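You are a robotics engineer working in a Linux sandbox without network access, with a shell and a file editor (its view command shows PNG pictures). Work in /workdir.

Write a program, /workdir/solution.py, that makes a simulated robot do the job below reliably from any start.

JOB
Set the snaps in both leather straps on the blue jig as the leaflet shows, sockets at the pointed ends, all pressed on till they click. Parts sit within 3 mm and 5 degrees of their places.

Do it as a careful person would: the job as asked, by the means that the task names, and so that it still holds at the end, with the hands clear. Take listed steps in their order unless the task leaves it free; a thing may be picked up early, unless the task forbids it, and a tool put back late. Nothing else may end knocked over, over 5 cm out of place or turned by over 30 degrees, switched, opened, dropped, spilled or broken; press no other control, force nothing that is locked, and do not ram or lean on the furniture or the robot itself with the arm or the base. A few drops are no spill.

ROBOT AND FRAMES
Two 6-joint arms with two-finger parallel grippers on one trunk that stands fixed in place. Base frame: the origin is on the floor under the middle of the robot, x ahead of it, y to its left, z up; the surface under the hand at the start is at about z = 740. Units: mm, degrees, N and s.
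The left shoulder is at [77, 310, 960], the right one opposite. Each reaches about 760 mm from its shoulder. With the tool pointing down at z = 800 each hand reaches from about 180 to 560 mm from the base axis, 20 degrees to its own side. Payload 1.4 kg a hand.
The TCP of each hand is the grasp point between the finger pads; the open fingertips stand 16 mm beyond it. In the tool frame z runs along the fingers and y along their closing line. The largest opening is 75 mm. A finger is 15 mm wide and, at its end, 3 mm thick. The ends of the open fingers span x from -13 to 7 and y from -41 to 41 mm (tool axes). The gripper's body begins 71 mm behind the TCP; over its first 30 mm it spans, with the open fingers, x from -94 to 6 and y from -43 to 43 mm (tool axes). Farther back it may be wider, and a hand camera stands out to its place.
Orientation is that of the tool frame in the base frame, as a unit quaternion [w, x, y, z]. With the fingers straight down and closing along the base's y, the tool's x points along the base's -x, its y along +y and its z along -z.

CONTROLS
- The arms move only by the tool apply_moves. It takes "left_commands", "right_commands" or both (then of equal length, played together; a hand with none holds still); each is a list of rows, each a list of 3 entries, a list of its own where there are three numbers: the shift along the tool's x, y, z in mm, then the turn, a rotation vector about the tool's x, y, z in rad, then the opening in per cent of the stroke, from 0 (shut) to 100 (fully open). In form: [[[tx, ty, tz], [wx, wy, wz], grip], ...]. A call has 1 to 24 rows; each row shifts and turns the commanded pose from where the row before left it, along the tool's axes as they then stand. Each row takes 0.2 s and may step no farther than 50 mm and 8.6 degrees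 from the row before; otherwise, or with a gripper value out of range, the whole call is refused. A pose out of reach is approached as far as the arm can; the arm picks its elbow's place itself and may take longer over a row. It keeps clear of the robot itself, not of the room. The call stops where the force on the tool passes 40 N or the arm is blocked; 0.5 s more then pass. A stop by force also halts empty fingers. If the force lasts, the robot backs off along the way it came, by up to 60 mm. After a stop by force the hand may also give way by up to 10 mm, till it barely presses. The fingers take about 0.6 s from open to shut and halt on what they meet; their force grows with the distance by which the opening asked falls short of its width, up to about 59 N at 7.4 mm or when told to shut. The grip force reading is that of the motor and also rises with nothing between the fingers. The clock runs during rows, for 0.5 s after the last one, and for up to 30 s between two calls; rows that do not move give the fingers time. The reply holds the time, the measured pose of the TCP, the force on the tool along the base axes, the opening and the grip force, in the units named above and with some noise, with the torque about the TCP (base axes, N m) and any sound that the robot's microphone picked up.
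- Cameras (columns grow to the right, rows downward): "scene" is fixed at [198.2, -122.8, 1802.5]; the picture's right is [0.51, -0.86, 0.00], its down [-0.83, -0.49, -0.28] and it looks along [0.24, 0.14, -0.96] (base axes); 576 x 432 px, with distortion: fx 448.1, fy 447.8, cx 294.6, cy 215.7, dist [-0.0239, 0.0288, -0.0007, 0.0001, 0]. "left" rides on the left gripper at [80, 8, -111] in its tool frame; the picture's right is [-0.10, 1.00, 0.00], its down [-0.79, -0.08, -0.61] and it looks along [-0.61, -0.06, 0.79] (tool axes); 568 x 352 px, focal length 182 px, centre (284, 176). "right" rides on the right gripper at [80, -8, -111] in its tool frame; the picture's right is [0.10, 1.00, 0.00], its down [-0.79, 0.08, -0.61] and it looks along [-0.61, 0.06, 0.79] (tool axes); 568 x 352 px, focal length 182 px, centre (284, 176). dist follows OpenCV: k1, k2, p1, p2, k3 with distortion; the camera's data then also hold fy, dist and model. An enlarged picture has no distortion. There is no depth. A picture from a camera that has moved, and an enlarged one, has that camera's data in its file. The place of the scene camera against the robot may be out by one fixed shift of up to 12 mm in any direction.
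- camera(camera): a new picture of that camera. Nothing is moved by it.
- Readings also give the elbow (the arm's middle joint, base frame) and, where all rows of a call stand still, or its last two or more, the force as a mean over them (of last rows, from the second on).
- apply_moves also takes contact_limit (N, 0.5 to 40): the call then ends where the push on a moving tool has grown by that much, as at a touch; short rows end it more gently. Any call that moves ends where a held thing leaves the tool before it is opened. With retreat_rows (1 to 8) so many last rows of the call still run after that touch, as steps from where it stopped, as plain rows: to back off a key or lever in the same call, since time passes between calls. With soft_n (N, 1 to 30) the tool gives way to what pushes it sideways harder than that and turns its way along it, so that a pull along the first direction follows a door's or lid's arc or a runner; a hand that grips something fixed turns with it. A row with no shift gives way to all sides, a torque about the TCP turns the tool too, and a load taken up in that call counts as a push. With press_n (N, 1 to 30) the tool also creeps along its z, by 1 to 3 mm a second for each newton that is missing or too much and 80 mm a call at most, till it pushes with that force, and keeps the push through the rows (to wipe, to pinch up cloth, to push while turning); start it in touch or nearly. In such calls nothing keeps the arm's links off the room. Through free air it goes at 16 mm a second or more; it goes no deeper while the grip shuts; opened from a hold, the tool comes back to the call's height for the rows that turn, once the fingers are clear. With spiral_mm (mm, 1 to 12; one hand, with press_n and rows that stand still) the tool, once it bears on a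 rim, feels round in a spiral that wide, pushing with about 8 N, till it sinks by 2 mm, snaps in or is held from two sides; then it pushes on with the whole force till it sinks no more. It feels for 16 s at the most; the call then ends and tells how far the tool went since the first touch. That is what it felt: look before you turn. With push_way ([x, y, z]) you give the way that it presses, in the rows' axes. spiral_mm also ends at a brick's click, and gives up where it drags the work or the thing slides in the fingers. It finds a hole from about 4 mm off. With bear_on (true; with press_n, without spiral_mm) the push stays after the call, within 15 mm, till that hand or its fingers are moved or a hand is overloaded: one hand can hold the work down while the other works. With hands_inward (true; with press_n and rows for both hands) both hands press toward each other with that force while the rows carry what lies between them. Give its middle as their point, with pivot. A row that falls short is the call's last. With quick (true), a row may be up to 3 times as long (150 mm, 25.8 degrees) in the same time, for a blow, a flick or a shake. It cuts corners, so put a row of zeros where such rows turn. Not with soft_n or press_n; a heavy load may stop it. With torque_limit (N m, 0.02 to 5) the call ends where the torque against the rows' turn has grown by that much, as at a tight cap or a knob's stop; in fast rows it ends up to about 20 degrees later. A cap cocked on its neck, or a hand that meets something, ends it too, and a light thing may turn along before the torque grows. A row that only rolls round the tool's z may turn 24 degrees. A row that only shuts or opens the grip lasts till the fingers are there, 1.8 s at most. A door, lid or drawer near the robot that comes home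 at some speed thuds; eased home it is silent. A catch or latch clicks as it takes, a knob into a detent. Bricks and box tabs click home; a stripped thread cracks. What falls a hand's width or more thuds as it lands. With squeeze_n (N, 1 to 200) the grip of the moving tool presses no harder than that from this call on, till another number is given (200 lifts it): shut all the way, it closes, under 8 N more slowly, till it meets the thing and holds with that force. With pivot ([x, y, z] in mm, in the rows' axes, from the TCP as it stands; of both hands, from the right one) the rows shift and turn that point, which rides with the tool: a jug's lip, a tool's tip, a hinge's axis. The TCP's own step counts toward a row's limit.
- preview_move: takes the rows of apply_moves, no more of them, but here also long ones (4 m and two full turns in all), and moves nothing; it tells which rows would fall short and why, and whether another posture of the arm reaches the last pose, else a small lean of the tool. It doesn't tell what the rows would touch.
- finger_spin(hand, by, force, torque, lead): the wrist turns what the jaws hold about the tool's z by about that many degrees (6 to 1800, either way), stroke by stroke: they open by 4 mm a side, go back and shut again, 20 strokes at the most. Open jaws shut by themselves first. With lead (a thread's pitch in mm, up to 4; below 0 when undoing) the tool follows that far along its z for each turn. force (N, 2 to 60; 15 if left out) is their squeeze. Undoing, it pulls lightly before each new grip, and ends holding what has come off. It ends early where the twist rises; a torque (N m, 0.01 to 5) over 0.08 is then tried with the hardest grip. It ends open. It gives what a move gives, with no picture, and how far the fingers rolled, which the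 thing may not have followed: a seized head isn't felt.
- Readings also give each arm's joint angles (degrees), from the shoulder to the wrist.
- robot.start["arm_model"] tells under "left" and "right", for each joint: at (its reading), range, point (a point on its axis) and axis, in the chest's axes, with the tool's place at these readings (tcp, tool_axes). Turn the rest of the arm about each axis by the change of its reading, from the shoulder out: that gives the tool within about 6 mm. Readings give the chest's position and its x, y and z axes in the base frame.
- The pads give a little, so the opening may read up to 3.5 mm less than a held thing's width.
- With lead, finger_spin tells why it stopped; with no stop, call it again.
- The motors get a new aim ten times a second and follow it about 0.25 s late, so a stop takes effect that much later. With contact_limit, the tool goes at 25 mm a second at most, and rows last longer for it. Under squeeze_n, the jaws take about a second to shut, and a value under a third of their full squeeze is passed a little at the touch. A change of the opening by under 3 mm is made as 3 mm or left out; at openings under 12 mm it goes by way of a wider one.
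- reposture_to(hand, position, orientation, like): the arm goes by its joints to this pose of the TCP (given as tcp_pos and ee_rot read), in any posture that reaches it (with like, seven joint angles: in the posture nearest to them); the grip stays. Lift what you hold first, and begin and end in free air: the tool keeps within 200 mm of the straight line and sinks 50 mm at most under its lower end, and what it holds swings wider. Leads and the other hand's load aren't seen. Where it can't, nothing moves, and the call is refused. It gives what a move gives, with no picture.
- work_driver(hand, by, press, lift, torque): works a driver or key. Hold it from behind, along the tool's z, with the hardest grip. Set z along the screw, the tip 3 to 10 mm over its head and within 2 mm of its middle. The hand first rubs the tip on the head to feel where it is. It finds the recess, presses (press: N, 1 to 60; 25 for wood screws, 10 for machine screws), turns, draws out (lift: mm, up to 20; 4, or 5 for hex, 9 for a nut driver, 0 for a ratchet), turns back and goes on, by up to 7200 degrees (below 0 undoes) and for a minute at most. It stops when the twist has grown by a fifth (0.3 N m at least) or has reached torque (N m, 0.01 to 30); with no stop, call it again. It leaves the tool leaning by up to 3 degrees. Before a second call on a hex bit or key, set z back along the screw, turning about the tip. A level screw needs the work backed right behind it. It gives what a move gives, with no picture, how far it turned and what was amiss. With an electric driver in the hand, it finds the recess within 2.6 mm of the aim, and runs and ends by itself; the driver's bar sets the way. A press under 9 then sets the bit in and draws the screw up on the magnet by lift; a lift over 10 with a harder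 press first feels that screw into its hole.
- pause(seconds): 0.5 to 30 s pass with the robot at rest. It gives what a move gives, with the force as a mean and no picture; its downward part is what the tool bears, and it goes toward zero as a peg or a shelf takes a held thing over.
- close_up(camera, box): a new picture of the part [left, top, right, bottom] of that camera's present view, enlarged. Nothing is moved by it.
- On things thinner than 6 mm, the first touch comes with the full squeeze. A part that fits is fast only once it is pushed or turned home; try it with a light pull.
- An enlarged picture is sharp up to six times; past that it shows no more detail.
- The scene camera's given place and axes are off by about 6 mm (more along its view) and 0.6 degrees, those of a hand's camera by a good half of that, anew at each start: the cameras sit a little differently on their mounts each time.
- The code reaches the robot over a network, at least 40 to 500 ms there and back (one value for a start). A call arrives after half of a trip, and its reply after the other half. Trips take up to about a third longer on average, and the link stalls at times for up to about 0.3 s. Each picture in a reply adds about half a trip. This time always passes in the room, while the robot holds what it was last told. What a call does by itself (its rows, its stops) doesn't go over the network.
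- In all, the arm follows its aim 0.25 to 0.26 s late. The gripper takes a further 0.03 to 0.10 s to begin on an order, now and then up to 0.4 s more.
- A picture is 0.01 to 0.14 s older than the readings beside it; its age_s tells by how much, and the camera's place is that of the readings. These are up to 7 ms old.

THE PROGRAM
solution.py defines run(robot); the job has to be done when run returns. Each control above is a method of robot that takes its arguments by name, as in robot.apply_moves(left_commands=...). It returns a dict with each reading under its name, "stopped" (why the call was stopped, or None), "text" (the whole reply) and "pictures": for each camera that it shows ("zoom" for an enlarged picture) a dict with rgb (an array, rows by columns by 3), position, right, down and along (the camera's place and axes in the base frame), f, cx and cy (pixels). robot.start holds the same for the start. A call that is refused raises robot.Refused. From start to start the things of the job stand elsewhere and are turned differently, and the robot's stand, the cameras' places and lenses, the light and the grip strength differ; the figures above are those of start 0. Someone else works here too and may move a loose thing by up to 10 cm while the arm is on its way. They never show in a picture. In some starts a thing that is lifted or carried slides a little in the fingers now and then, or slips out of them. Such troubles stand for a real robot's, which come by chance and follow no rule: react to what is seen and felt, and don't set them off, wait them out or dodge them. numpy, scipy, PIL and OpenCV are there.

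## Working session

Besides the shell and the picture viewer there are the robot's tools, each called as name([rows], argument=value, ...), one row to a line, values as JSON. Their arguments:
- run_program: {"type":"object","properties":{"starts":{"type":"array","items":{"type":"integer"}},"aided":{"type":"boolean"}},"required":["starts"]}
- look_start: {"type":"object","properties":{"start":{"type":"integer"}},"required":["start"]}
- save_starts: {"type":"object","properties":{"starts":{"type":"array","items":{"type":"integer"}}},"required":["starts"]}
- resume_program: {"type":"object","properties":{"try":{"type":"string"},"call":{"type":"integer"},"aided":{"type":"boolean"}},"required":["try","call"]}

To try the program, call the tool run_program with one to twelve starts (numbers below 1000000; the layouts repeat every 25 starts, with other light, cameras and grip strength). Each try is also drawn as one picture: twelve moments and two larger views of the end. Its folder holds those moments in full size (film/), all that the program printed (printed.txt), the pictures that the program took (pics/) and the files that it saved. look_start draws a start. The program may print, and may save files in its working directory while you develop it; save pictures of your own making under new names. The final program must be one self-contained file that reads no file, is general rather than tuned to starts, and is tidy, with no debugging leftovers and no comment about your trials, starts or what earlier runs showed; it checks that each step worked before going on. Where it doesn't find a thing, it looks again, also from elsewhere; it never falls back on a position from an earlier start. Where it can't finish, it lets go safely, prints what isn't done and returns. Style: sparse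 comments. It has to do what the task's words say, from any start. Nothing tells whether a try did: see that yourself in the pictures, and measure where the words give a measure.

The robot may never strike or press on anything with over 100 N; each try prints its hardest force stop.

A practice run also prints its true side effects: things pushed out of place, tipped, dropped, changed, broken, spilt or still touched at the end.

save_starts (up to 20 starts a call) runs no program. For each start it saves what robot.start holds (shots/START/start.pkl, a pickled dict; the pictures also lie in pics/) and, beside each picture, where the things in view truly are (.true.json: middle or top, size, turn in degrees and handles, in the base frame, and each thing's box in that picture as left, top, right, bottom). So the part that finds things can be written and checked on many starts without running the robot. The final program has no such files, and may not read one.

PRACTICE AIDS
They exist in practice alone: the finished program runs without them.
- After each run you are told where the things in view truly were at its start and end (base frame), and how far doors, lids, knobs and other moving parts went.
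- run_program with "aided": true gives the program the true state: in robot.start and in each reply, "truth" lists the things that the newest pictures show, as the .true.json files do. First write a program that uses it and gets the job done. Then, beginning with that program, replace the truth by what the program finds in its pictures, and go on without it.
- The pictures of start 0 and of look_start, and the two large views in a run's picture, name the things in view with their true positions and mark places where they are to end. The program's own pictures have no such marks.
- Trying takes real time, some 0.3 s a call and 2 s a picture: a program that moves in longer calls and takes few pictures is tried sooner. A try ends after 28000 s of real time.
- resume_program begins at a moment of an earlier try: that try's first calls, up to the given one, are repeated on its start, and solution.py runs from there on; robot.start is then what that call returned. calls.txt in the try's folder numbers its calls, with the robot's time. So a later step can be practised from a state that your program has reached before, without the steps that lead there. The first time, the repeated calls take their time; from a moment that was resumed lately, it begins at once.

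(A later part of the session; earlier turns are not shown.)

```bash
cd /workdir && cat src/g_job.py src/h_parts.py
```

```text
# ---------------------------------------------------------------- getting about

CARRY = TABLE + 75
# Places to look from: back from a thing, above it, and the hand's turn.
VANTAGES = (20, 130, 0), (30, 210, 0), (0, 170, 55), (0, 170, -55), (110, 240, 0)


class Worker:
    def __init__(self, robot):
        self.scene = Scene(robot)
        self.arms, self.active = self.scene.arms, None

    def park(self, arm):
        arm.rise(CARRY + 20)
        arm.travel(Pose((250, 380 * arm.side, 880), attitude(20 * arm.side, 0)))

    def take_up(self, arm):
        """Lets this arm work, with the other one out of its way."""
        if self.active not in (None, arm):
            self.park(self.active)
        self.active = arm

    def nearest(self, X):
        return min(self.arms, key=lambda arm: arm.distance(X))

    def fly(self, arm, goal):
        self.take_up(arm)
        arm.rise(CARRY)
        arm.travel(goal + max(CARRY - goal.p[2], 0) * UP)

    def overlook(self, arm, X, back=60., height=130., turn=0.):
        """Brings the hand to where its camera sees a point clear of the fingers."""
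        toward = arm.outward(X)
        lean = 5 if turn else np.clip((arm.distance(X) - 440) / 6, 10, 35)
        self.fly(arm, Pose(X - heading(toward) * back + height * UP, attitude(toward + turn, lean)))

    def locate(self, arm, thing):
        """Looks for a landmark from one place after another."""
        for vantage in VANTAGES:
            self.overlook(arm, thing.pose.p, *vantage)
            picture = self.scene.look(arm, thing, 'seek')
            if picture:
                return picture
        raise Trouble(f'the {thing.name} is not found')

    def hover(self, arm, thing, goal):
        """Brings the hand to a pose that depends on a landmark, and makes sure that this is still where it was."""
        care = 'seek'
        for _ in range(4):
            self.fly(arm, goal())
            picture = self.scene.look(arm, thing, care)
            if picture and norm((goal().p - arm.pose.p)[:2]) < 30:
                return picture
            if not picture:
                self.locate(arm, thing)
            if arm.room(goal()) < -25:
                break
            care = 'track'
        raise Setback(f'the {arm.hand} hand does not get to its place')

    def check(self, arm, thing):
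        picture = self.scene.look(arm, thing)
        if not picture:
            raise Setback(f'the {thing.name} is not where it was')
        if arm.load and isinstance(arm.load.shape, Slab):
            self.scene.fit_held(arm, picture)
        return picture

    def close_in(self, arm, thing, goal, mm, **options):
        """Settles on a pose that depends on a landmark till a new look agrees."""
        arm.settle(goal(), mm, **options)
        for looks in range(6):
            picture = self.check(arm, thing)
            if not arm.settle(goal(), mm, ease=1.4 + .3 * looks, **options):
                return picture
        raise Setback(f'the {arm.hand} hand does not come to rest')

    def survey(self):
        scene = self.scene
        for arm in self.arms:
            self.park(arm)
        for arm in self.arms:
            for x, y, z, lean in ((250, 340, 900, -10), (250, 340, 845, 0), (230, 260, 870, 8), (260, 200, 830, -8), (240, 300, 930, -14)):
                arm.travel(Pose((x, y * arm.side, z), attitude(10 * arm.side, lean)))
                if arm.calibrate():
                    break
            else:
                raise Trouble(f'the {arm.hand} fingertips are not seen')
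        for x, y, toward, lean in ((330, 230, -12, 28), (330, 350, 15, 25), (380, 90, -25, 22)):
            for arm in self.arms:
                self.take_up(arm)
                arm.grip = 20
                arm.travel(Pose((x, y * arm.side, 990), attitude(toward * arm.side, lean)))
                picture = scene.look(arm)
                scene.jig = scene.jig or next(scene.discover(arm, picture, JIG, vec(480, 0, TABLE + JIG.height), 400), None)
                scene.boards += scene.discover(arm, picture, BOARD, vec(480, 0, TABLE + BOARD.height), 520)
            if scene.jig and len(scene.boards) >= 2:
                break
        else:
            raise Trouble('the jig and the two boards with the parts are not all found')
        stocks = []
        for board in sorted(scene.boards, key=lambda board: board.pose.p[1]):
            arm = self.nearest(board.pose.p)
            self.locate(arm, board)
            stocks.append(scene.stock(arm, board))
        for metal, (_, parts) in zip(('nickel', 'brass'), sorted(stocks, key=lambda stock: stock[0])):
            scene.parts += [Thing(part.shape, part.pose, part.base, metal) for part in parts]
        self.find_straps()

    def find_straps(self):
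        scene, level = self.scene, TABLE + RAILS + LEATHER
        for y in (0, -110, 110, -220, 220):
            around = vec(660, y, level)
            arm = self.nearest(around)
            self.overlook(arm, around, 90, 170)
            picture = scene.look(arm)
            for metal, shape in STRAPS.items():
                if metal not in scene.straps and (metal == 'brass' or 'brass' in scene.straps):
                    near = (around, 220) if metal == 'brass' else (scene.straps['brass'].pose([0, 64, 0]), 30)
                    for strap in islice(scene.discover(arm, picture, shape, *near, least=.45), 1):
                        scene.straps[metal] = strap
            if len(scene.straps) == 2:
                scene.rack = scene.straps['brass'].pose
                return
        raise Trouble('the straps are not found')


# ---------------------------------------------------------------- caps, sockets and studs

# Opening before and after the grip, height of the fingertips over the part's foot, squeeze, height of the way in over its seat.
Grip = namedtuple('Grip', 'wide shut height squeeze mouth')
POST_HEIGHT = 6.6
GRIPS = {CAP: Grip(24, 3.3, 6.2, 30, POCKET_DEPTH), SOCKET: Grip(33, 17, 2.2, 200, POST_HEIGHT), STUD: Grip(26, 9.5, 3.6, 200, POST_HEIGHT)}


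def grip_pose(arm, shape, foot, lean):
    toward = arm.outward(foot)
    R = attitude(toward, lean)
    corner = foot + GRIPS[shape].height * UP - heading(toward) * np.clip(6.5 - lean / 7, 1.5, 5)
    return Pose(corner - R @ [6.5, 0, 16], R)


def place_pose(arm, foot):
    held = arm.load.local
    R = about(2, arm.outward(foot) - bearing(-held.R[0])) @ held.R.T
    return Pose(foot - R @ held.p, R)


def lean_for(arm, shape, *feet):
    """The least lean that leaves the arm room at all these places, most at the last; infinite if it does not reach them."""
    for lean in range(10, 39, 2):
        tools = [grip_pose(arm, shape, foot + 12 * UP, lean) for foot in feet]
        want = min(5 + 3.2 * (38 - lean), 50)
        if min(map(arm.room, tools)) > min(want, 15) and arm.linkage.solve(tools[-1])[1] > want:
            return lean
    return np.inf


class Setter(Worker):
    def fetch(self, part, seat):
        """Picks a part up, if possible with a hand that also reaches its seat."""
        for feet in ((part.pose.p, self.scene.jig.pose(seat)), (part.pose.p,)):
            arm = min(self.arms, key=lambda arm: (lean_for(arm, part.shape, *feet), arm.distance(feet[-1])))
            if lean_for(arm, part.shape, *feet) < np.inf:
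                return self.pick(arm, part, lean_for(arm, part.shape, *feet))
        raise Trouble(f'the {part.name} is out of reach')

    def pick(self, arm, part, lean):
        scene, grip, base = self.scene, GRIPS[part.shape], part.base
        print('pick', part.name, arm.hand, lean)
        goal = lambda height=0: grip_pose(arm, part.shape, part.pose.p, lean) + height * UP
        arm.grip = grip.wide
        self.hover(arm, base, lambda: goal(40))
        scene.update(scene.close_up(arm, part.pose.p), part, reach=5)
        arm.settle(goal(14), 2.5)
        self.check(arm, base)
        scene.measure(scene.close_up(arm, part.pose.p), part, 1, 0)
        self.close_in(arm, base, goal, (1.4, 1.4, 1))
        print(' at', arm.pose.p - goal().p)
        arm.set_grip(0, squeeze_n=grip.squeeze)
        print(' shut', arm.opening)
        if abs(arm.opening - grip.shut) > 2:
            arm.set_grip(grip.wide)
            raise Setback(f'the {part.name} does not sit in the fingers')
        before = part.pose
        scene.look(arm, base)
        scene.update(scene.close_up(arm, part.pose.p), part)
        part.put(part.pose, arm)
        arm.load = part
        print(' held', part.pose.p - before.p, part.local.p, arm.pose.p - goal().p)
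        arm.shift(14 * UP, pace=.4)

    def release(self, arm, pose, base):
        part, arm.load = arm.load, None
        part.put(pose, base)
        arm.set_grip(arm.opening + 11)
        arm.shift(20 * UP)

    def put_by(self, arm, seat):
        """Stands the part on the table, where the hand that reaches its seat can take it."""
        scene, part, foot = self.scene, arm.load, self.scene.jig.pose(seat)
        other, points, obstacles = self.nearest(foot), skin(GRIPS[part.shape].wide), scene.obstacles()
        lean = lean_for(other, part.shape, foot)
        spots = sorted((vec(x, y, TABLE) for x in range(250, 561, 15) for y in range(-300, 301, 15)),
                       key=lambda spot: norm(spot - scene.jig.pose.p) + spot[0] / 2)
        for spot in spots if lean < np.inf else ():
            tools = (arm, place_pose(arm, spot)), (other, grip_pose(other, part.shape, spot, lean))
            if all(hand.room(tool) > 15 and clearance(tool(points), obstacles) > 18 for hand, tool in tools):
                print('relay at', spot)
                goal = place_pose(arm, spot)
                self.hover(arm, None, lambda: goal + 45 * UP)
                scene.update(scene.close_up(arm, part.pose.p), part)
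                self.close_in(arm, None, lambda: arm.over(goal, 7), 2.5)
                arm.dip(12)
                print(' on table', part.pose.p)
                self.release(arm, Pose((*part.pose.p[:2], TABLE)), None)
                return
        raise Trouble(f'the place for the {part.name} is out of reach')

    def approach(self, arm, seat):
        """Brings the part over its pocket or post; gives the seat as seen."""
        scene, jig, part = self.scene, self.scene.jig, arm.load
        goal = lambda height: place_pose(arm, jig.pose(seat) + (GRIPS[part.shape].mouth + height) * UP)
        self.hover(arm, jig, lambda: goal(36))
        arm.settle(goal(17), 2.5)
        self.check(arm, jig)
        picture = scene.close_up(arm, part.pose.p - 8 * UP)
        scene.measure(picture, part, .7, 2)
        if part.shape is CAP:
            return seat
        foot = scene.spot(picture, Thing(POST, jig.pose * Pose(seat)), 2.5)
        if foot is None:
            raise Setback(f'the post for the {part.name} is not seen')
        print(' post', jig.pose.inv(foot) - seat)
        return seat + np.clip(jig.pose.inv(foot) - seat, -1, 1)

    def land(self, arm, seat, height):
        """Lets the part down through the mouth of its pocket or post, aiming for this height over the seat."""
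        jig, part = self.scene.jig, arm.load
        mouth = lambda: place_pose(arm, jig.pose(seat) + (GRIPS[part.shape].mouth - .6) * UP)
        self.close_in(arm, jig, lambda: arm.over(mouth(), 5.5), .5, slack=2)
        print(' over', jig.pose.inv(part.pose.p) - seat)
        arm.dip(jig.pose.inv(part.pose.p)[2] - seat[2] - height)
        print(' down', jig.pose.inv(part.pose.p) - seat)

    def entered(self, arm, seat):
        """Looks whether the part is in; if it rests on the rim, that height corrects its place in the fingers, and it is lifted."""
        scene, part = self.scene, arm.load
        self.check(arm, scene.jig)
        picture, mouth = scene.close_up(arm, part.pose.p), GRIPS[part.shape].mouth
        scene.measure(picture, part, 0, 2)
        off = scene.jig.pose.inv(part.pose.p) - seat
        print(' SEEN', part.name, arm.hand, about(2, -arm.outward(arm.pose.p)) @ scene.jig.pose.R @ off, 'lean %.0f' % np.degrees(np.arccos(-arm.pose.R[2, 2])))
        if off[2] < .55 * mouth and norm(off[:2]) < 3 or off[2] < mouth - .4 and norm(off[:2]) < 1.1:
            return True
        if off[2] < mouth + 3:
            scene.update(picture, part, level=scene.jig.pose(seat)[2] + mouth - .2)
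        arm.dip(off[2] - mouth - 6)
        return False

    def seat_cap(self, arm, seat):
        scene, cap = self.scene, arm.load
        for _ in range(5):
            self.land(arm, seat, -5)
            if self.entered(arm, seat):
                break
        else:
            raise Setback(f'the {cap.name} misses its pocket')
        self.release(arm, scene.jig.pose * Pose(seat), scene.jig)
        self.check(arm, scene.jig)
        scene.update(scene.close_up(arm, cap.pose.p), cap)
        print(' lies', cap.local.p - seat)
        if norm(cap.local.p - seat) > 1.6:
            raise Setback(f'the {cap.name} does not lie in its pocket')

    def press(self, arm, seat):
        """Pushes harder and harder till the part clicks; stops early if it does not go down its post."""
        top, foot = arm.load, self.scene.jig.pose(seat)
        rest, outward = arm.joints_for(arm.pose + (foot - top.pose.p)), heading(arm.outward(foot))
        for force in (3, 7, 11):
            arm.push(rest, -UP, (force - 2, force, force))
            print('  press', force, arm.clicks, top.pose.p - foot)
            if force > 5 and top.pose.p[2] - foot[2] > 5.2 - .22 * force:
                return arm.relax()
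        # The post now holds the part, and a push along the fingers spares the wrist.
        way = outward * np.clip(arm.pose.R[:, 2] @ outward - .17, 0, .27) - UP
        for force in (18, 24, 29, 33):
            if not arm.clicks:
                arm.push(rest, way, 8 + (force - 8) * vec(.3, .6, .85, 1, 1, 1, 1, .6, .3, 0))
                print('  press', force, arm.clicks, top.pose.p - foot)
        arm.relax()

    def seat_top(self, arm, seat):
        scene, top, arm.clicks = self.scene, arm.load, 0
        for _ in range(6):
            self.land(arm, seat, 1.5)
            self.press(arm, seat)
            if arm.clicks:
                self.check(arm, scene.jig); scene.measure(scene.close_up(arm, top.pose.p), top, 0, 2)
                print(' CLICKED', top.name, arm.hand, about(2, -arm.outward(arm.pose.p)) @ (top.pose.p - scene.jig.pose(seat)), 'lean %.0f' % np.degrees(np.arccos(-arm.pose.R[2, 2])))
            if arm.clicks or self.entered(arm, seat):
                self.release(arm, scene.jig.pose * Pose(seat), scene.jig)
                break
        if not arm.clicks:
            raise Setback(f'the {top.name} has not clicked')

    def set_part(self, part, seat):
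        for _ in range(10):
            try:
                if part.base not in self.arms:
                    self.fetch(part, seat)
                arm = part.base
                if arm.room(place_pose(arm, self.scene.jig.pose(seat))) < 2:
                    self.put_by(arm, seat)
                else:
                    return (self.seat_cap if part.shape is CAP else self.seat_top)(arm, self.approach(arm, seat))
            except Setback as setback:
                print('SETBACK', setback)
                reason = setback
                if part.astray:
                    raise Trouble(reason)
        raise Trouble(reason)
```

```bash
cd /workdir && cat src/i_straps.py src/j_run.py
```

```text
# ---------------------------------------------------------------- the straps

PINCH_OPENING, EDGE_OPENING = 24., 44.
# A way to hold a strap: the tool's pose in the strap's frame, and how the strap is tipped when it is set down.
Hold = namedtuple('Hold', 'arm tool opening tilt')


def pinch(along, flip, lean, cant):
    """In a strap's frame, on its rails: the open hand with one finger under the near edge and one above."""
    R = attitude(flip, lean, cant * np.cos(np.radians(flip)))
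    up = R[:, 1] * np.sign(R[2, 1])
    lowest = min((R @ [x, 0, 16])[2] for x in (-5, 7)) - up[2] * (PINCH_OPENING / 2 + 3)
    p = vec(along - (R @ [0, 0, 10])[0], 0, 3 - RAILS - LEATHER - lowest)
    p[1] = ((vec(along, -16, -LEATHER) - p) @ up + PINCH_OPENING / 2 - 2) / up[1]
    return Pose(p, R)


def edge_grip(along, flip, lean):
    """In a strap's frame, on the table: the fingertips on either side of it."""
    R = attitude(flip, lean)
    return Pose(vec(along, 0, -LEATHER) - R @ [6 * np.sign(lean), 0, 16], R)


def ranked(plans):
    return [plan for _, plan in sorted(plans, key=lambda plan: -plan[0])]


class Layer(Setter):
    def pinches(self, strap):
        obstacles, points, plans = self.scene.obstacles(strap), skin(PINCH_OPENING), []
        for along, flip, lean, cant in product((-95, -40, -20, 0, 20, 35, 88), (0, 180), range(-20, 31, 10), (45, 50, 55)):
            tool = pinch(along, flip, lean, cant)
            for arm in self.arms:
                room = arm.linkage.room(strap.pose * tool)
                if room > 5:
                    merit = min(room / 3, clearance((strap.pose * tool)(points), obstacles), 7) - abs(along) / 100 - abs(lean) / 50
                    plans.append((merit, Hold(arm, tool, PINCH_OPENING, cant - 90)))
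        return ranked(plans)

    def edge_holds(self, place, tilts=(0, -4, 4, -8, 8)):
        """Holds by the edges in which a hand reaches a place, best first."""
        plans = []
        for along, flip, lean, tilt in product((-64, -20, 0, 15, 64), (0, 180), range(-20, 36, 5), tilts):
            tool = edge_grip(along, flip, lean)
            for arm in self.arms:
                pose = place * Pose(15 * UP, about(0, tilt)) * tool
                room, stretch = arm.linkage.room(pose), arm.linkage.solve(pose)[1]
                if room > 5:
                    cost = abs(along + 10 * np.cos(np.radians(flip))) / 30 + abs(lean - 8) / 12 + abs(tilt) / 4
                    plans.append((min(room, 15) / 3 + min(stretch, 50) / 9 - cost, Hold(arm, tool, EDGE_OPENING, tilt)))
        return ranked(plans)

    def possible(self, hold, place, obstacles, room=12, gap=15):
        tool = place * hold.tool
        return min(hold.arm.linkage.room(tool + lift * UP) for lift in (0, 50)) > room and clearance(tool(skin(hold.opening)), obstacles) > gap

    def stopover(self, strap, firsts, seconds):
        """One of the first holds and a free place on the table to which it brings the strap for one of the second."""
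        obstacles, body = self.scene.obstacles(strap), vec(*product(np.linspace(-125, 108, 16), (-16, 16), [0]))
        places = [flat((x, y, TABLE + LEATHER), yaw) for x, y, yaw in product(range(240, 481, 20), range(-280, 281, 35), range(0, 360, 15))]
        places = [place for place in places if place(body)[:, 0].min() > 215 and clearance(place(body), obstacles) > 28]
        for first, second in product(firsts[:40:4], seconds[:24:4]):
            holds = first._replace(tool=first.tool + RAILS * UP * (first.opening == PINCH_OPENING)), second
            for place in ranked((min(hold.arm.linkage.room(place * hold.tool + 25 * UP) for hold in holds), place) for place in places)[:30]:
                if all(self.possible(hold, place, obstacles) for hold in holds):
                    return first, place
        raise Trouble(f'there is no way to bring the {strap.name} to the jig')

    def take_from_rails(self, strap, hold):
        scene, arm = self.scene, hold.arm
        arm.grip = PINCH_OPENING
        back = vec(0, -np.cos(np.radians(hold.tilt)), -np.sin(np.radians(hold.tilt)))
        goal = lambda standoff=0: strap.pose * (hold.tool + back * standoff)
        self.hover(arm, strap, lambda: goal(40) + 35 * UP)
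        for standoff in (32, 16):
            self.close_in(arm, strap, lambda: goal(standoff), 2, deg=2)
        self.close_in(arm, strap, goal, 1.5, deg=2)
        print('pinch at', arm.pose.p - goal().p, np.degrees(goal().twist_to(arm.pose)[3:]))
        level, arm.grip = strap.pose, 0
        arm.send([arm.aim + k * (8 * UP - 2 * level.R[:, 1]) for k in (.3, .6, 1, 1.3, 1.6)], squeeze_n=200)
        arm.set_grip(0)
        arm.rise(arm.pose.p[2] + 30)
        print('pinched', arm.opening)
        if not 1.2 < arm.opening < 6:
            arm.set_grip(PINCH_OPENING)
            raise Setback(f'the {strap.name} is not between the fingers')
        edge = hold.tool.p + back * ((vec(0, -16, -LEATHER / 2) - hold.tool.p) @ back)
        scene.belief.forget(strap)
        strap.put(arm.pose * hold.tool.inv * Pose((0, *edge[1:]), about(0, hold.tilt)) * Pose((0, 16, LEATHER / 2)), arm)
        arm.load = strap

    def take_by_edges(self, strap, hold):
        scene, arm = self.scene, hold.arm
        arm.grip = EDGE_OPENING
        goal = lambda: strap.pose * hold.tool
        self.hover(arm, strap, lambda: goal() + 70 * UP)
        self.close_in(arm, strap, lambda: goal() + 25 * UP, 3, deg=1.5)
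        self.close_in(arm, strap, lambda: arm.over(goal(), 6), 1.5, deg=.8, slack=2)
        arm.dip(10)
        self.check(arm, strap)
        print('edge at', arm.pose.p - goal().p, np.degrees(goal().twist_to(arm.pose)[3:]))
        arm.set_grip(0, squeeze_n=200)
        if abs(arm.opening - 30.5) > 3:
            arm.set_grip(EDGE_OPENING)
            raise Setback(f'the {strap.name} is not between the fingers')
        scene.look(arm, strap)
        scene.belief.forget(strap)
        strap.put(strap.pose, arm)
        arm.load, before = strap, strap.local
        arm.rise(arm.pose.p[2] + 40)
        seen = scene.fit_held(arm, arm.picture())
        print('edge grip', arm.opening, seen, (before.inv * strap.local).p, np.degrees(unspin((before.inv * strap.local).R)))

    def let_go(self, arm, place):
        strap, arm.load = arm.load, None
        strap.put(place)
        self.scene.belief.add_landmark(strap)

    def put_on_table(self, hold, place):
        arm, strap = hold.arm, hold.arm.load
        pinched, far = hold.opening == PINCH_OPENING, Pose((0, 16, -LEATHER))
        goal = place * far * Pose(R=about(0, hold.tilt)) * far.inv * strap.local.inv
        arm.rise(CARRY + 15)
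        self.hover(arm, None, lambda: goal + 55 * UP)
        arm.settle(arm.over(goal, 12), 4, deg=(4, 1.5, 3))
        arm.dip(20)
        print('on table', arm.pose.p - goal.p)
        self.let_go(arm, place)
        arm.set_grip(16 if pinched else EDGE_OPENING)
        away = -place.R[:, 1] * pinched
        arm.send([arm.aim + (away * d + h * UP) for d, h in ((8, 6), (16, 11), (24, 16), (32, 22), (40, 32), (45, 60))])

    def lay(self, hold, seat):
        scene, jig, arm, strap = self.scene, self.scene.jig, hold.arm, hold.arm.load
        goal = lambda height: jig.pose * seat * Pose((POST_HEIGHT + LEATHER + height) * UP, about(0, hold.tilt)) * strap.local.inv
        ends = lambda: (jig.pose * seat).inv(strap.pose([[-85, 0, 0], [85, 0, 0]]))
        scene.fit_held(arm, self.hover(arm, jig, lambda: goal(45)))
        self.close_in(arm, jig, lambda: goal(18), 2.5, deg=(2, 1, 1))
        for _ in range(6):
            self.close_in(arm, jig, lambda: arm.over(goal(0), 6), .65, deg=(2, .7, .4), slack=2)
            print(' strap over', ends().ravel())
            arm.dip(ends()[:, 2].mean() - 4)
            arm.shift(-6 * UP, free=False, pace=.4)
            self.check(arm, jig)
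            print(' STRAP down', ends().ravel())
            if ends()[:, 2].max() < 7.5:
                break
            arm.shift((16 - ends()[:, 2].min()) * UP)
        else:
            raise Setback(f'the {strap.name} misses its posts')
        arm.load = None
        strap.put(jig.pose * seat, jig)
        arm.set_grip(40)
        arm.shift(25 * UP)
        if not self.lies_on(arm, strap):
            strap.put(strap.pose)
            strap.astray = True
            raise Setback(f'the {strap.name} does not lie on its posts')

    def lies_on(self, arm, strap):
        scene, ends = self.scene, vec([-85, 0, 0], [85, 0, 0])
        picture = scene.look(arm, scene.jig)
        for vantage in (*VANTAGES[:4], None):
            if picture:
                fit = fit_edges(picture, strap.shape.edges, strap.pose, spread((3, 3, .3), (.1, .1, 1)))
                print('LIES', fit.share, fit.bulk, ((strap.pose.inv * fit.pose)(ends) - ends).ravel())
                if fit.bulk > .6 and norm(fit.pose(ends) - strap.pose(ends), axis=1).max() < 3:
                    return True
            if vantage:
                self.overlook(arm, strap.pose.p, *vantage)
                picture = scene.look(arm, scene.jig)
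        return False

    def set_strap(self, strap, seat):
        scene, hold, place = self.scene, None, None
        for _ in range(10):
            try:
                if strap.base is None:
                    obstacles, layings = scene.obstacles(strap), self.edge_holds(scene.jig.pose * seat)
                    if norm(strap.pose.p - scene.rack([0, 32, 0])) < 90 and strap.pose.p[2] > TABLE + RAILS:
                        hold, place = self.stopover(strap, self.pinches(strap), layings)
                        print('plan', hold.arm.hand, hold.tilt, place.p, place.yaw)
                        self.take_from_rails(strap, hold)
                    else:
                        hold, place = next((hold for hold in layings if self.possible(hold, strap.pose, obstacles, 6, 3)), None), None
                        if not hold:
                            holds = [hold for hold in self.edge_holds(strap.pose, [0]) if self.possible(hold, strap.pose, obstacles, 6, 3)]
                            hold, place = self.stopover(strap, holds, layings)
                        print('plan edges', hold.arm.hand, hold.tilt, hold.tool.p, place and place.p)
                        self.take_by_edges(strap, hold)
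                if place:
                    self.put_on_table(hold, place)
                    self.locate(hold.arm, strap)
                else:
                    return self.lay(hold, seat)
            except Setback as setback:
                print('SETBACK', setback)
                if strap.astray:
                    raise Trouble(setback)
        raise Trouble(f'the {strap.name} does not get onto its posts')


# ---------------------------------------------------------------- the job

class Job(Layer):
    def steps(self):
        """What the leaflet shows, in its order."""
        caps = [(metal, CAP, (x, y, -POCKET_DEPTH)) for metal, y in ROWS.items() for x in HOLES]
        straps = [(metal, STRAPS[metal], (0, y, STRAP_TOP)) for metal, y in ROWS.items()]
        tops = [(metal, SOCKET if x < 0 else STUD, (x, y, STRAP_TOP)) for metal, y in ROWS.items() for x in HOLES]
        return caps + straps + tops

    def do(self, metal, shape, seat):
        scene, seat = self.scene, vec(*seat)
        if shape is STRAPS[metal]:
            return self.set_strap(scene.straps[metal], Pose(seat))
        spare = [part for part in scene.parts if part.metal == metal and part.shape is shape and part.base is not scene.jig]
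        self.set_part(min(spare, key=lambda part: norm(part.pose.p - scene.jig.pose(seat))), seat)
```

```bash
cd /workdir && for f in hooks t replay show lib t2 t3 quiet; do echo "#### $f"; cat dev/$f.py; done; ls runs; du -sh runs; df -h /workdir
```

```text
#### hooks


# dev hooks
import builtins, os, pickle, time
np.set_printoptions(precision=2, suppress=True, linewidth=200)
_logf = open('log.txt', 'w'); os.makedirs('dbg', exist_ok=True)
DBG = dict(n=0, call=0, clock=0, views=[], moves=[], shots=[])
def print(*a, **k):
    builtins.print(f"[{DBG['call']}]", *a, file=_logf, flush=True)
class Spy:
    def __init__(s, r): s.r = r; s.start = r.start; s.Refused = r.Refused; DBG.setdefault('start', r.start)
    def __getattr__(s, name):
        def f(**k):
            r = getattr(s.r, name)(**k); DBG['call'] += 1; DBG['clock'] = r.get('clock', DBG['clock'])
            DBG.setdefault('replies', {})[DBG['call']] = (name, k, {a: ({c: {x: y for x, y in p.items() if x != 'rgb'} for c, p in b.items()} if a == 'pictures' else b) for a, b in r.items()})
            odd = [l for l in r['text'].split('\n') if l and not l.startswith(('left_', 'right_', 'chest', 'clock', 'stops so far')) and 'joints allow' not in l]
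            if odd and not r.get('pictures'): print('  >>', name, odd)
            return r
        return f
def _overlay(pic, uv, name, crop=None):
    k = 2 if crop else 1.5
    im = cv2.resize((255 * (np.clip(pic.rgb[..., ::-1], 0, 255) / 255.) ** .7).astype(np.uint8), None, fx=k, fy=k, interpolation=cv2.INTER_CUBIC)
    for u in uv:
        if abs(u).max() < 3000: cv2.circle(im, tuple(int(round(((x + .5) * k - .5) * 16)) for x in u), 10, (0, 0, 255) if crop else (0, 255, 0), -1, cv2.LINE_AA, 4)
    if crop and len(uv):
        c = np.clip((uv.mean(0) * k).astype(int), 190, np.array(im.shape[1::-1]) - 190); im = im[c[1] - 190:c[1] + 190, c[0] - 190:c[0] + 190].copy()
    cv2.putText(im, name, (3, 12), 0, .45, (0, 255, 255), 1)
    cv2.imwrite(f"dbg/{DBG['call']:04d}_{DBG['n'] % 100:02d}_{name.split()[0]}.jpg", im); DBG['n'] += 1
_match = Scene.match
def match(self, picture, part, pose, reach, *a, **k):
    uv, score = _match(self, picture, part, pose, reach, *a, **k)
    pts = picture.project(pose, part.shape.edges(pose.inv(picture.pose.p)))[1]
    d = (uv - picture.pixel(pose.p)) if uv is not None else np.zeros(2)
    _overlay(picture, pts + d, f"{part.shape.name} {DBG['call']} {score:.2f} {d / picture.scale(pose.p)}", True)
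    DBG['shots'].append(dict(call=DBG['call'], name=part.name, held=isinstance(part.base, Arm), pose=(pose.p, pose.R), cam=(picture.pose.p, picture.pose.R), f=picture.f, c=picture.centre, uv=uv, score=score))
    return uv, score
Scene.match = match
_register = Scene.register
def register(self, arm, picture, thing, care):
    before = arm.pose.inv * thing.pose; DBG['fits'] = []
    ok = _register(self, arm, picture, thing, care)
    after = arm.pose.inv * thing.pose
    d = (thing.pose * before.inv).twist_to(thing.pose * after.inv)
    if care != 'aside' or ok: print('   reg', arm.hand[0], thing.name, care, ok, ' '.join('%.2f/%.2f' % f for f in DBG['fits']), np.r_[d[:3], np.degrees(d[3:])])
    if ok: DBG['views'].append(dict(call=DBG['call'], hand=arm.hand, thing=thing.name, read=(arm.read.p, arm.read.R), aim=(arm.aim.p, arm.aim.R), rel=(after.p, after.R), pose=(thing.pose.p, thing.pose.R), mount=(arm.mount.p, arm.mount.R), w=arm.opening, care=care))
    if care != 'aside' and not ok: _overlay(picture, picture.project(thing.pose, thing.shape.edges)[1], f"FAIL{thing.name} {DBG['call']}")
    return ok
Scene.register = register
_send = Arm.send
def send(self, aims, **o):
    ok = _send(self, aims, **o)
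    DBG['moves'].append(dict(call=DBG['call'], hand=self.hand, read=(self.read.p, self.read.R), aim=(self.aim.p, self.aim.R), q=self.angles, w=self.opening, ok=ok))
    return ok
Arm.send = send
_nudge = Arm.nudge
def nudge(self, turn, **o):
    q = self.angles; _nudge(self, turn, **o)
    DBG.setdefault('nudges', []).append((DBG['call'], self.hand, q, turn, self.angles - q, o))
Arm.nudge = nudge
_settle = Arm.settle
def settle(self, goal, mm, *a, **k):
    c = DBG['call']; ok = _settle(self, goal, mm, *a, **k)
    print('   settle', mm, ok, self.pose(self.tip) - goal(self.tip), 'room %.0f' % self.room(goal))
    return ok
Arm.settle = settle
def dump(extra=None):
    pickle.dump(dict(DBG, extra=extra), open('log.pkl', 'wb'))
_fit = fit_edges
def fit_edges(*a, **k):
    r = _fit(*a, **k); DBG.setdefault('fits', []).append((r.share, r.bulk)); return r
_fit_held = Scene.fit_held
def fit_held(self, arm, picture):
    b = arm.load.local; ok = _fit_held(self, arm, picture); s = arm.load
    print('   held', ok, (b.inv * s.local).p, np.degrees(unspin((b.inv * s.local).R)))
    DBG['views'].append(dict(call=DBG['call'], hand=arm.hand, thing=s.name, held=True, rel=(s.local.p, s.local.R), mount=(arm.mount.p, arm.mount.R), w=arm.opening, care='held'))
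    _overlay(picture, picture.project(s.pose, s.shape.edges)[1], f"held {DBG['call']} %.2f/%.2f" % DBG['fits'][-1])
    return ok
Scene.fit_held = fit_held
def _named():
    d = {k: v for k, v in globals().items() if isinstance(v, (Slab, Turned)) or isinstance(v, type) and v.__module__ == Pose.__module__}
    d.update({'strap ' + k: v for k, v in STRAPS.items()}); return d
def checkpoint(job, label=''):
    names = {id(v): k for k, v in _named().items()}
    class P(pickle.Pickler):
        def persistent_id(s, o): return 'robot' if isinstance(o, Spy) else names.get(id(o))
    P(open(f"ck_{DBG['call']}.pkl", 'wb')).dump((job, DBG['call'])); print('CHECKPOINT', label, DBG['clock'])
def restore(path, robot):
    d = dict(_named(), robot=Spy(robot))
    class U(pickle.Unpickler):
        def persistent_load(s, k): return d[k]
    job, DBG['call'] = U(open(path, 'rb')).load(); return job
_measure = Scene.measure
def measure(self, picture, part, depth, tilt):
    b = part.pose; slide = _measure(self, picture, part, depth, tilt); w = b.twist_to(part.pose); T = about(2, -bearing(b.p - picture.pose.p))
    print('   measure', part.name, 'slide %.1f' % slide, T @ w[:3], 'tilt %.1f' % np.degrees(T @ w[3:])[1], 'bulk %.2f' % DBG['fits'][-1][1])
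    return slide
Scene.measure = measure
#### t
def finish(job, first=0):
    import traceback
    try:
        if first is None:
            job.survey(); first = 0
            print([(t.name, t.pose.p, round(t.pose.yaw, 1)) for t in job.scene.landmarks]); checkpoint(job, 'step 0')
        for i, step in list(enumerate(job.steps()))[first:]:
            print('====', i, step[0], step[1].name, step[2], DBG['clock'])
            job.do(*step); checkpoint(job, f'step {i + 1}')
        job.park(job.active); builtins.print('ALL DONE')
    except Exception:
        print(traceback.format_exc()); builtins.print('FAILED', DBG['call'], traceback.format_exc().split('\n')[-2])
        checkpoint(job, 'failed'); arm = job.active or job.arms[0]
        arm.robot.pause(seconds=2)
        for c in (arm.hand, 'scene'):
            for t in arm.robot.camera(camera=c).get('truth') or []: print('TRUTH', c, t['name'], t['centre'], t['yaw'], t.get('tilt'))
    finally:
        dump()
def run(robot):
    finish(Job(Spy(robot)), None)
#### replay
import sys,os; sys.path.insert(0,'/workdir/dev')
exec(open('/workdir/dev/lib.py').read())
os.makedirs('/workdir/tmp/rp',exist_ok=True); os.system('rm -rf /workdir/tmp/rp/dbg'); os.chdir('/workdir/tmp/rp')
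exec(open('/workdir/dev/hooks.py').read()); exec(open('/workdir/dev/t.py').read())
class End(BaseException): pass
class Fake:
    Refused=Exception
    def __init__(s,run,until=10**9):
        s.run='/workdir/runs/'+run; s.D=pickle.load(open(s.run+'/log.pkl','rb')); s.start=s.D['start']; s.until=until
    def __getattr__(s,name):
        def f(**k):
            n=DBG['call']+1
            if n>s.until or n not in s.D['replies']: raise End()
            was,_,r=s.D['replies'][n]
            if was!=name: builtins.print('DIVERGED at',n,was,name); raise End()
            for p in r.get('pictures',{}).values():
                if name in ('camera','close_up'): p['rgb']=cv2.imread(picfile(s.run,n))[...,::-1].copy()
            return r
        return f
def replay(run,ck,step,until):
    fake=Fake(run,until); job=restore(f'{fake.run}/ck_{ck}.pkl',fake) if ck else Job(Spy(fake))
    try: finish(job,step)
    except End: pass
    return job
def truth(run,call):
    return {(t['name'],i):(t['centre'],t['yaw'],t.get('tilt')) for i,t in enumerate(pickle.load(open('/workdir/runs/'+run+'/log.pkl','rb'))['replies'][call][2].get('truth') or [])}
#### show
import sys; sys.path.insert(0,'/workdir/dev')
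exec(open('/workdir/dev/lib.py').read())
run='runs/'+sys.argv[1]; cols=int(sys.argv[2]); sc=float(sys.argv[3]); ims=[]
for c in sys.argv[4:]:
    im=cv2.imread(picfile(run,int(c))); im=(255*(im/255.)**.8).astype(np.uint8); cv2.putText(im,c,(3,14),0,.5,(0,255,255)); ims.append(im)
mont(ims,'tmp/a.png',cols,sc)
#### lib
import sys,pickle,glob,json,time; sys.path.insert(0,'/workdir')
from mont import mont
for _f in sorted(glob.glob('/workdir/src/*.py')): exec(compile(open(_f).read(),_f,'exec'))
np.set_printoptions(precision=2,suppress=True,linewidth=200)
def overlay(pic,items,scale=2,gamma=.7):
    im=cv2.resize((255*(np.clip(pic.rgb[...,::-1],0,255)/255.)**gamma).astype(np.uint8),None,fx=scale,fy=scale,interpolation=cv2.INTER_CUBIC)
    for uv,col in items:
        for u in np.atleast_2d(uv):
            if abs(u).max()<3000: cv2.circle(im,tuple(int(round(((x+.5)*scale-.5)*16)) for x in u),12,col,-1,cv2.LINE_AA,4)
    return im
def reading(S,h):
    w,x,y,z=S[h+'_ee_rot']; return Pose(S[h+'_tcp_pos'],Rotation.from_quat([x,y,z,w]).as_matrix())
_PF={}
def picfile(run,call):
    if run not in _PF:
        calls=[int(l.split()[0]) for l in open(run+'/calls.txt') if l.split() and l.split()[-1] in ('camera','close_up')]
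        files=sorted([f for f in glob.glob(run+'/pics/*.png') if int(f.split('/')[-1].split('_')[0])>0],key=lambda f:int(f.split('/')[-1].split('_')[0]))
        _PF[run]=dict(zip(calls[::-1],files[::-1]))
    return _PF[run][call]
def loadpic(run,call,pose,screens=()):
    f=picfile(run,call)
    c=json.load(open(f[:-4]+'.json')); c['rgb']=cv2.imread(f)[...,::-1].copy(); return Picture(c,pose,screens)
def plot(series,name='tmp/a.png',W=1700,H=190):
    ims=[]
    for title,curves in series:
        im=np.full((H,W,3),255,np.uint8); X=np.concatenate([c[0] for c in curves]); Y=np.concatenate([c[1] for c in curves])
        x0,x1,y0,y1=X.min(),X.max(),min(Y.min(),0),max(Y.max(),0); f=lambda x,y:(int(40+(x-x0)/(x1-x0+1e-9)*(W-50)),int(H-10-(y-y0)/(y1-y0+1e-9)*(H-20)))
        cv2.line(im,f(x0,0),f(x1,0),(160,160,160))
        for y in (y0,y1): cv2.putText(im,'%.2f'%y,(0,f(x0,y)[1]+4),0,.38,(0,0,0))
        for x in np.linspace(x0,x1,11): cv2.putText(im,'%.0f'%x,(f(x,0)[0]-8,H-1),0,.35,(0,0,0))
        for (x,y,*st),col in zip(curves,((200,0,0),(0,0,220),(0,150,0),(150,0,150))):
            P=[f(a,b) for a,b in zip(x,y)]
            if not st: cv2.polylines(im,[np.array(P,np.int32)],False,col,1,cv2.LINE_AA)
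            for p in P: cv2.circle(im,p,2,col,-1)
        cv2.putText(im,title,(60,14),0,.45,(0,0,0)); ims.append(im)
    cv2.imwrite(name,np.vstack(ims))
def residuals(pic,pose,edges,screens=(),scale=3,gamma=.7,reach=3):
    X,uv,ac,st=pic.project(pose,edges); k=sample(pic.without(screens),uv,0)>0; uv,ac,st=uv[k],ac[k],st[k]
    gap,cl=nearest_edges(pic,uv,ac,st,reach); ok=(abs(gap)<.8)&(cl>.4)
    im=overlay(pic,[(uv[ok],(0,255,0)),(uv[~ok&(cl>.4)],(0,0,255)),(uv[cl<=.4],(255,0,255))],scale,gamma)
    for u,g,a,c in zip(uv,gap,ac,cl):
        if c>.4: cv2.line(im,tuple(((u+.5)*scale-.5).round().astype(int).tolist()),tuple(((u+g*a*3+.5)*scale-.5).round().astype(int).tolist()),(0,255,255),1)
    return im
_LOG={}
def runlog(run):
    if run not in _LOG: _LOG[run]=pickle.load(open(run+'/log.pkl','rb'))
    return _LOG[run]
def camjson(run,call): return camera_pose(json.load(open(picfile(run,call)[:-4]+'.json')))
def view(run,call,thing='jig'):
    """picture in the thing's frame, from the nearest logged fit"""
    D=runlog(run); v=min((v for v in D['views'] if v['thing']==thing and not v.get('held')),key=lambda v:abs(v['call']-call))
    read=Pose(*v['read']); rm=read.inv*camjson(run,v['call']); now=camjson(run,call)*rm.inv
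    tool=(read*Pose(*v['rel'])).inv*now
    return loadpic(run,call,tool*Pose(*v['mount']),[tool(b) for b in gripper(v['w'])])
STRAP_SCREENS=[Pose((0,y,3.8))(STRAPS[m].corners) for m,y in ROWS.items()]
#### t2
def run(robot):
    spy = Spy(robot); job = Job(spy); arm = job.arms[0]
    job.park(job.arms[1]); job.park(arm)
    last = {}
    _note = arm.note
    def note(r): last['r'] = r; _note(r)
    arm.note = note
    foot = vec(60, 300, 740) + heading(22) * 585
    arm.set_grip(0)
    R = attitude(22, 30); goal = Pose(foot - R @ [0, 0, 16], R)
    arm.travel(goal + 60 * UP); arm.settle(goal + 15 * UP, 2); arm.dip(25)
    rest = arm.angles.copy(); out = heading(22)
    def rep(tag):
        r = last['r']; builtins.print(tag, np.array(r['left_wrist_force']), arm.read.p, (arm.angles - rest).round(1), r['stopped'], [l for l in r['text'].split('\n') if not l.startswith(('left', 'right', 'chest', 'clock'))])
    def aim_for(F, slant):
        wind = np.degrees(np.degrees(arm.leverage(rest, arm.tip)[:3]).T @ (F * (out * slant - UP)) / arm.STIFFNESS)
        return arm.linkage.pose(rest + wind), wind
    rep('rest')
    for F, slant in ((30, .27), (32, .27), (34, .27), (36, .27), (38, .27), (34, .45), (38, .45)):
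        aim, wind = aim_for(F, slant)
        ok = arm.send([aim, aim]); rep(f'F {F} {slant} {wind.round(1)} {ok}')
        if 1:
            arm.relax(); rep('  relaxed'); arm.settle(goal + 15 * UP, 2); arm.dip(25); rest = arm.angles.copy()
    arm.relax(); arm.rise(800)
#### t3
def run(robot):
    job = restore('/workdir/runs/014_start9/ck_759.pkl', robot); scene = job.scene; arm = job.arms[0]; L = arm.linkage
    start = arm.pose; rest = arm.aim; out = heading(arm.outward(start.p))
    for force in (4, 8, 12, 15):
        arm.send([arm.loaded(rest, -force * UP, arm.load.pose.p)])
    arm.send([arm.read]); arm.send([arm.read])
    scene.look(arm, scene.jig); print(' at', scene.jig.pose.inv(arm.load.pose.p), scene.spot_held(arm))
    for tilt in (0, 10, 20):
        rest, start = arm.read, arm.pose
        for force in (8, 16, 20, 22, 24, 25, 26, 27, 28, 30, 32, 34, 36):
            aim = arm.loaded(rest, force * (np.tan(np.radians(tilt)) * out - UP), arm.load.pose.p)
            before = arm.read; ok = arm.send([arm.aim.nudged(arm.aim.twist_to(aim) / 2), aim]); r = arm.read if ok else before
            w = r.twist_to(aim)
            if force > 19: print(tilt, force, ok, 'd %.0f ang %.1f' % (norm(w[:3]), np.degrees(norm(w[3:]))), (L.joints(aim) - L.joints(r))[1:4], 'F', arm.force, 'moved', start.twist_to(arm.pose)[:3])
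            if not ok: break
        arm.send([rest]); arm.send([arm.read])
        scene.look(arm, scene.jig); print(' at', scene.jig.pose.inv(arm.load.pose.p), scene.spot_held(arm), scene.jig.pose.p)
#### quiet
import builtins
_logf = open('log.txt', 'w')
def print(*a, **k):
    builtins.print(*a, file=_logf, flush=True)
001_start0
003_start0
004_start0
005_start0
005_start3
006_start0
006_start3
008_start0
009_start0
009_start1
010_start12
010_start2
010_start5
010_start9
011_start2
011_start9
012_start2
012_start9
013_start2
013_start9
014_start9
015_start2
015_start5
015_start9
016_start9
017_start2
017_start5
017_start9
018_start9
019_start0
019_start2
019_start3
019_start9
020_start0
021_start0
022_start0
022_start2
022_start3
022_start4
022_start6
022_start9
023_start2
024_start3
025_start3
026_start3
027_start10
027_start11
027_start13
027_start14
027_start16
027_start3
027_start4
027_start6
027_start8
027_start9
2.1G	runs
Filesystem      Size  Used Avail Use% Mounted on
/dev/vda        252G  3.8G   78G   5% /
```

```bash
cd /workdir && grep -n "reg\|SEEN\|SETBACK\|====" runs/027_start16/log.txt | tail -70; ls runs/027_start16 | head -30
```

```text
691:[670]    reg r board aside True 0.84/0.97 [ 0.07  0.02  0.03 -0.02 -0.01 -0.  ]
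693:[671]  SEEN nickel cap right [ 0.93 -0.04  3.3 ] lean 22
695:[680]    reg r jig track True 0.43/0.81 [-0.08  0.3  -0.37  0.    0.02  0.01]
696:[680]    reg r board aside True 0.85/0.97 [-0.32 -0.16  0.15 -0.03 -0.01 -0.04]
700:[682]    reg r jig track True 0.36/0.80 [ 0.18  0.24  0.23  0.06 -0.04  0.04]
701:[682]    reg r board aside True 0.91/1.00 [ 0.02  0.01  0.02 -0.01  0.01  0.02]
703:[683]  SEEN nickel cap right [-0.76 -0.06  3.31] lean 22
705:[690]    reg r jig track True 0.33/0.80 [ 0.52 -0.65 -0.47 -0.02  0.03 -0.03]
706:[690]    reg r board aside True 0.83/0.97 [-0.16 -0.08 -0.07  0.06  0.   -0.02]
708:[695]    reg r jig track True 0.42/0.82 [-0.19  0.37 -0.02  0.04  0.01  0.03]
709:[695]    reg r board aside True 0.90/1.00 [-0.15 -0.08  0.08 -0.01 -0.   -0.01]
711:[697]    reg r jig track True 0.35/0.83 [ 0.11  0.09 -0.05  0.04 -0.01  0.01]
712:[697]    reg r board aside True 0.83/0.97 [-0.06 -0.03  0.11 -0.04 -0.    0.01]
716:[699]    reg r jig track True 0.39/0.76 [ 0.21 -0.29  0.18  0.05 -0.    0.01]
717:[699]    reg r board aside True 0.90/1.00 [-0.02 -0.02  0.1  -0.04 -0.01  0.  ]
719:[700]  SEEN nickel cap right [ 1.52 -0.74  3.37] lean 22
720:[701] SETBACK the nickel cap misses its pocket
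721:[704]    reg r jig seek True 0.67/0.79 0.63/0.76 0.13/0.39 0.09/0.61 0.05/0.29 [ 0.5  -0.86 -0.99  0.13  0.2  -0.05]
722:[704]    reg r board aside True 0.90/1.00 [-0.61 -0.06  0.49 -0.22 -0.08 -0.12]
724:[706]    reg r jig track True 0.66/0.80 [-0.55  1.43 -0.16  0.19 -0.11  0.17]
725:[706]    reg r board aside True 0.89/1.00 [-0.34  0.08  0.38 -0.23  0.02  0.06]
728:[716]    reg r jig track True 0.44/0.78 [-0.5  -0.19 -0.44 -0.02 -0.01  0.01]
729:[716]    reg r board aside True 0.83/0.97 [ 0.43  0.1  -0.16  0.06  0.03  0.02]
733:[718]    reg r jig track True 0.55/0.81 [-0.45 -0.4   0.43  0.04 -0.02  0.02]
734:[718]    reg r board aside True 0.91/1.00 [ 0.51  0.19 -0.05 -0.03  0.01  0.01]
736:[719]  SEEN nickel cap right [ 0.62 -0.53  3.63] lean 23
738:[724]    reg r jig track True 0.37/0.80 [ 0.01 -0.18 -0.04  0.02 -0.01 -0.03]
739:[724]    reg r board aside True 0.84/0.97 [ 0.13  0.03 -0.11  0.05  0.   -0.01]
741:[726]    reg r jig track True 0.40/0.81 [-0.05  0.12  0.15  0.02 -0.02 -0.01]
742:[726]    reg r board aside True 0.84/0.97 [ 0.15  0.05  0.   -0.01  0.    0.  ]
746:[728]    reg r jig track True 0.27/0.75 [ 0.1  -0.69  0.22  0.04  0.01 -0.  ]
747:[728]    reg r board aside True 0.82/0.97 [ 0.22  0.06 -0.04  0.01 -0.   -0.  ]
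749:[729]  SEEN nickel cap right [ 1.52 -0.3   3.59] lean 23
751:[734]    reg r jig track True 0.30/0.80 [ 0.19  0.15 -0.38  0.01 -0.01 -0.04]
752:[734]    reg r board aside True 0.90/1.00 [-0.19 -0.06 -0.01  0.02 -0.   -0.01]
756:[736]    reg r jig track True 0.41/0.76 [ 0.02 -0.24  0.22  0.03 -0.    0.01]
757:[736]    reg r board aside True 0.91/1.00 [ 0.16  0.05  0.02 -0.02 -0.    0.  ]
759:[737]  SEEN nickel cap right [1.08 0.26 3.56] lean 23
761:[745]    reg r jig track True 0.39/0.80 [ 0.37  0.03 -0.44  0.01  0.01 -0.04]
762:[745]    reg r board aside True 0.90/1.00 [-0.28 -0.14  0.07  0.01 -0.01 -0.04]
764:[747]    reg r jig track True 0.49/0.81 [ 0.03  0.34 -0.44  0.01 -0.02  0.01]
765:[747]    reg r board aside True 0.90/1.00 [-0.32 -0.14  0.25 -0.09 -0.   -0.01]
769:[749]    reg r jig track True 0.40/0.81 [-0.07  0.03  0.62  0.07 -0.03  0.04]
770:[749]    reg r board aside True 0.91/1.00 [ 0.28  0.07  0.1  -0.07  0.    0.02]
772:[750]  SEEN nickel cap right [-0.12  0.39  3.33] lean 22
774:[755]    reg r jig track True 0.33/0.76 [ 0.41 -0.36 -0.6  -0.01  0.03  0.  ]
775:[755]    reg r board aside True 0.85/0.97 [-0.25 -0.14 -0.09  0.08 -0.   -0.06]
777:[757]    reg r jig track True 0.43/0.79 [ 0.26 -0.   -0.09  0.03 -0.01 -0.01]
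778:[757]    reg r board aside True 0.90/1.00 [-0.12 -0.04  0.05 -0.02  0.01  0.01]
782:[759]    reg r jig track True 0.36/0.75 [ 0.26 -0.21  0.16  0.04 -0.    0.01]
783:[759]    reg r board aside True 0.91/1.00 [-0.17 -0.08  0.04 -0.    0.   -0.01]
785:[760]  SEEN nickel cap right [ 0.37 -0.39  3.36] lean 23
786:[761] SETBACK the nickel cap misses its pocket
787:[764]    reg r jig seek True 0.74/0.82 [-0.65  0.85  0.31  0.04 -0.01  0.07]
788:[764]    reg r board aside True 0.87/1.00 [-0.36  0.32  0.56 -0.36  0.01  0.06]
790:[766]    reg r jig track True 0.48/0.76 [-0.22 -0.54 -0.65  0.09 -0.01  0.05]
791:[766]    reg r board aside True 0.83/0.95 [ 0.21 -0.   -0.25  0.13 -0.   -0.02]
794:[776]    reg r jig track True 0.50/0.81 [-0.99 -0.33 -0.09 -0.02 -0.04 -0.02]
795:[776]    reg r board aside True 0.84/0.97 [ 0.75  0.39 -0.24 -0.01  0.05  0.07]
799:[778]    reg r jig track True 0.46/0.81 [-0.53  0.08  0.66  0.02 -0.05 -0.01]
800:[778]    reg r board aside True 0.83/0.97 [ 0.7   0.4  -0.2  -0.03  0.01  0.03]
802:[779]  SEEN nickel cap right [2.13 0.32 3.96] lean 21
804:[786]    reg r jig track True 0.51/0.78 [-0.66 -0.57 -0.53 -0.05  0.02 -0.03]
805:[786]    reg r board aside True 0.90/1.00 [ 0.49  0.27 -0.22  0.02  0.03  0.03]
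809:[788]    reg r jig track True 0.60/0.85 [-0.68 -0.33  0.71  0.03 -0.05 -0.  ]
810:[788]    reg r board aside True 0.84/0.97 [ 0.78  0.4  -0.24 -0.01  0.03  0.04]
812:[789]  SEEN nickel cap right [ 0.45 -0.43  3.03] lean 21
813:[792]    reg r jig track True 0.61/0.80 [-1.02 -0.34 -0.11 -0.01 -0.05 -0.03]
814:[792]    reg r board aside True 0.90/1.00 [ 0.75  0.31 -0.14 -0.05  0.02  0.  ]
816:[793] SETBACK the nickel cap does not lie in its pocket
calls.txt
ck_134.pkl
ck_164.pkl
ck_198.pkl
ck_249.pkl
ck_27.pkl
ck_59.pkl
ck_93.pkl
dbg
film
film.png
log.pkl
log.txt
pics
printed.txt
solution.py
```

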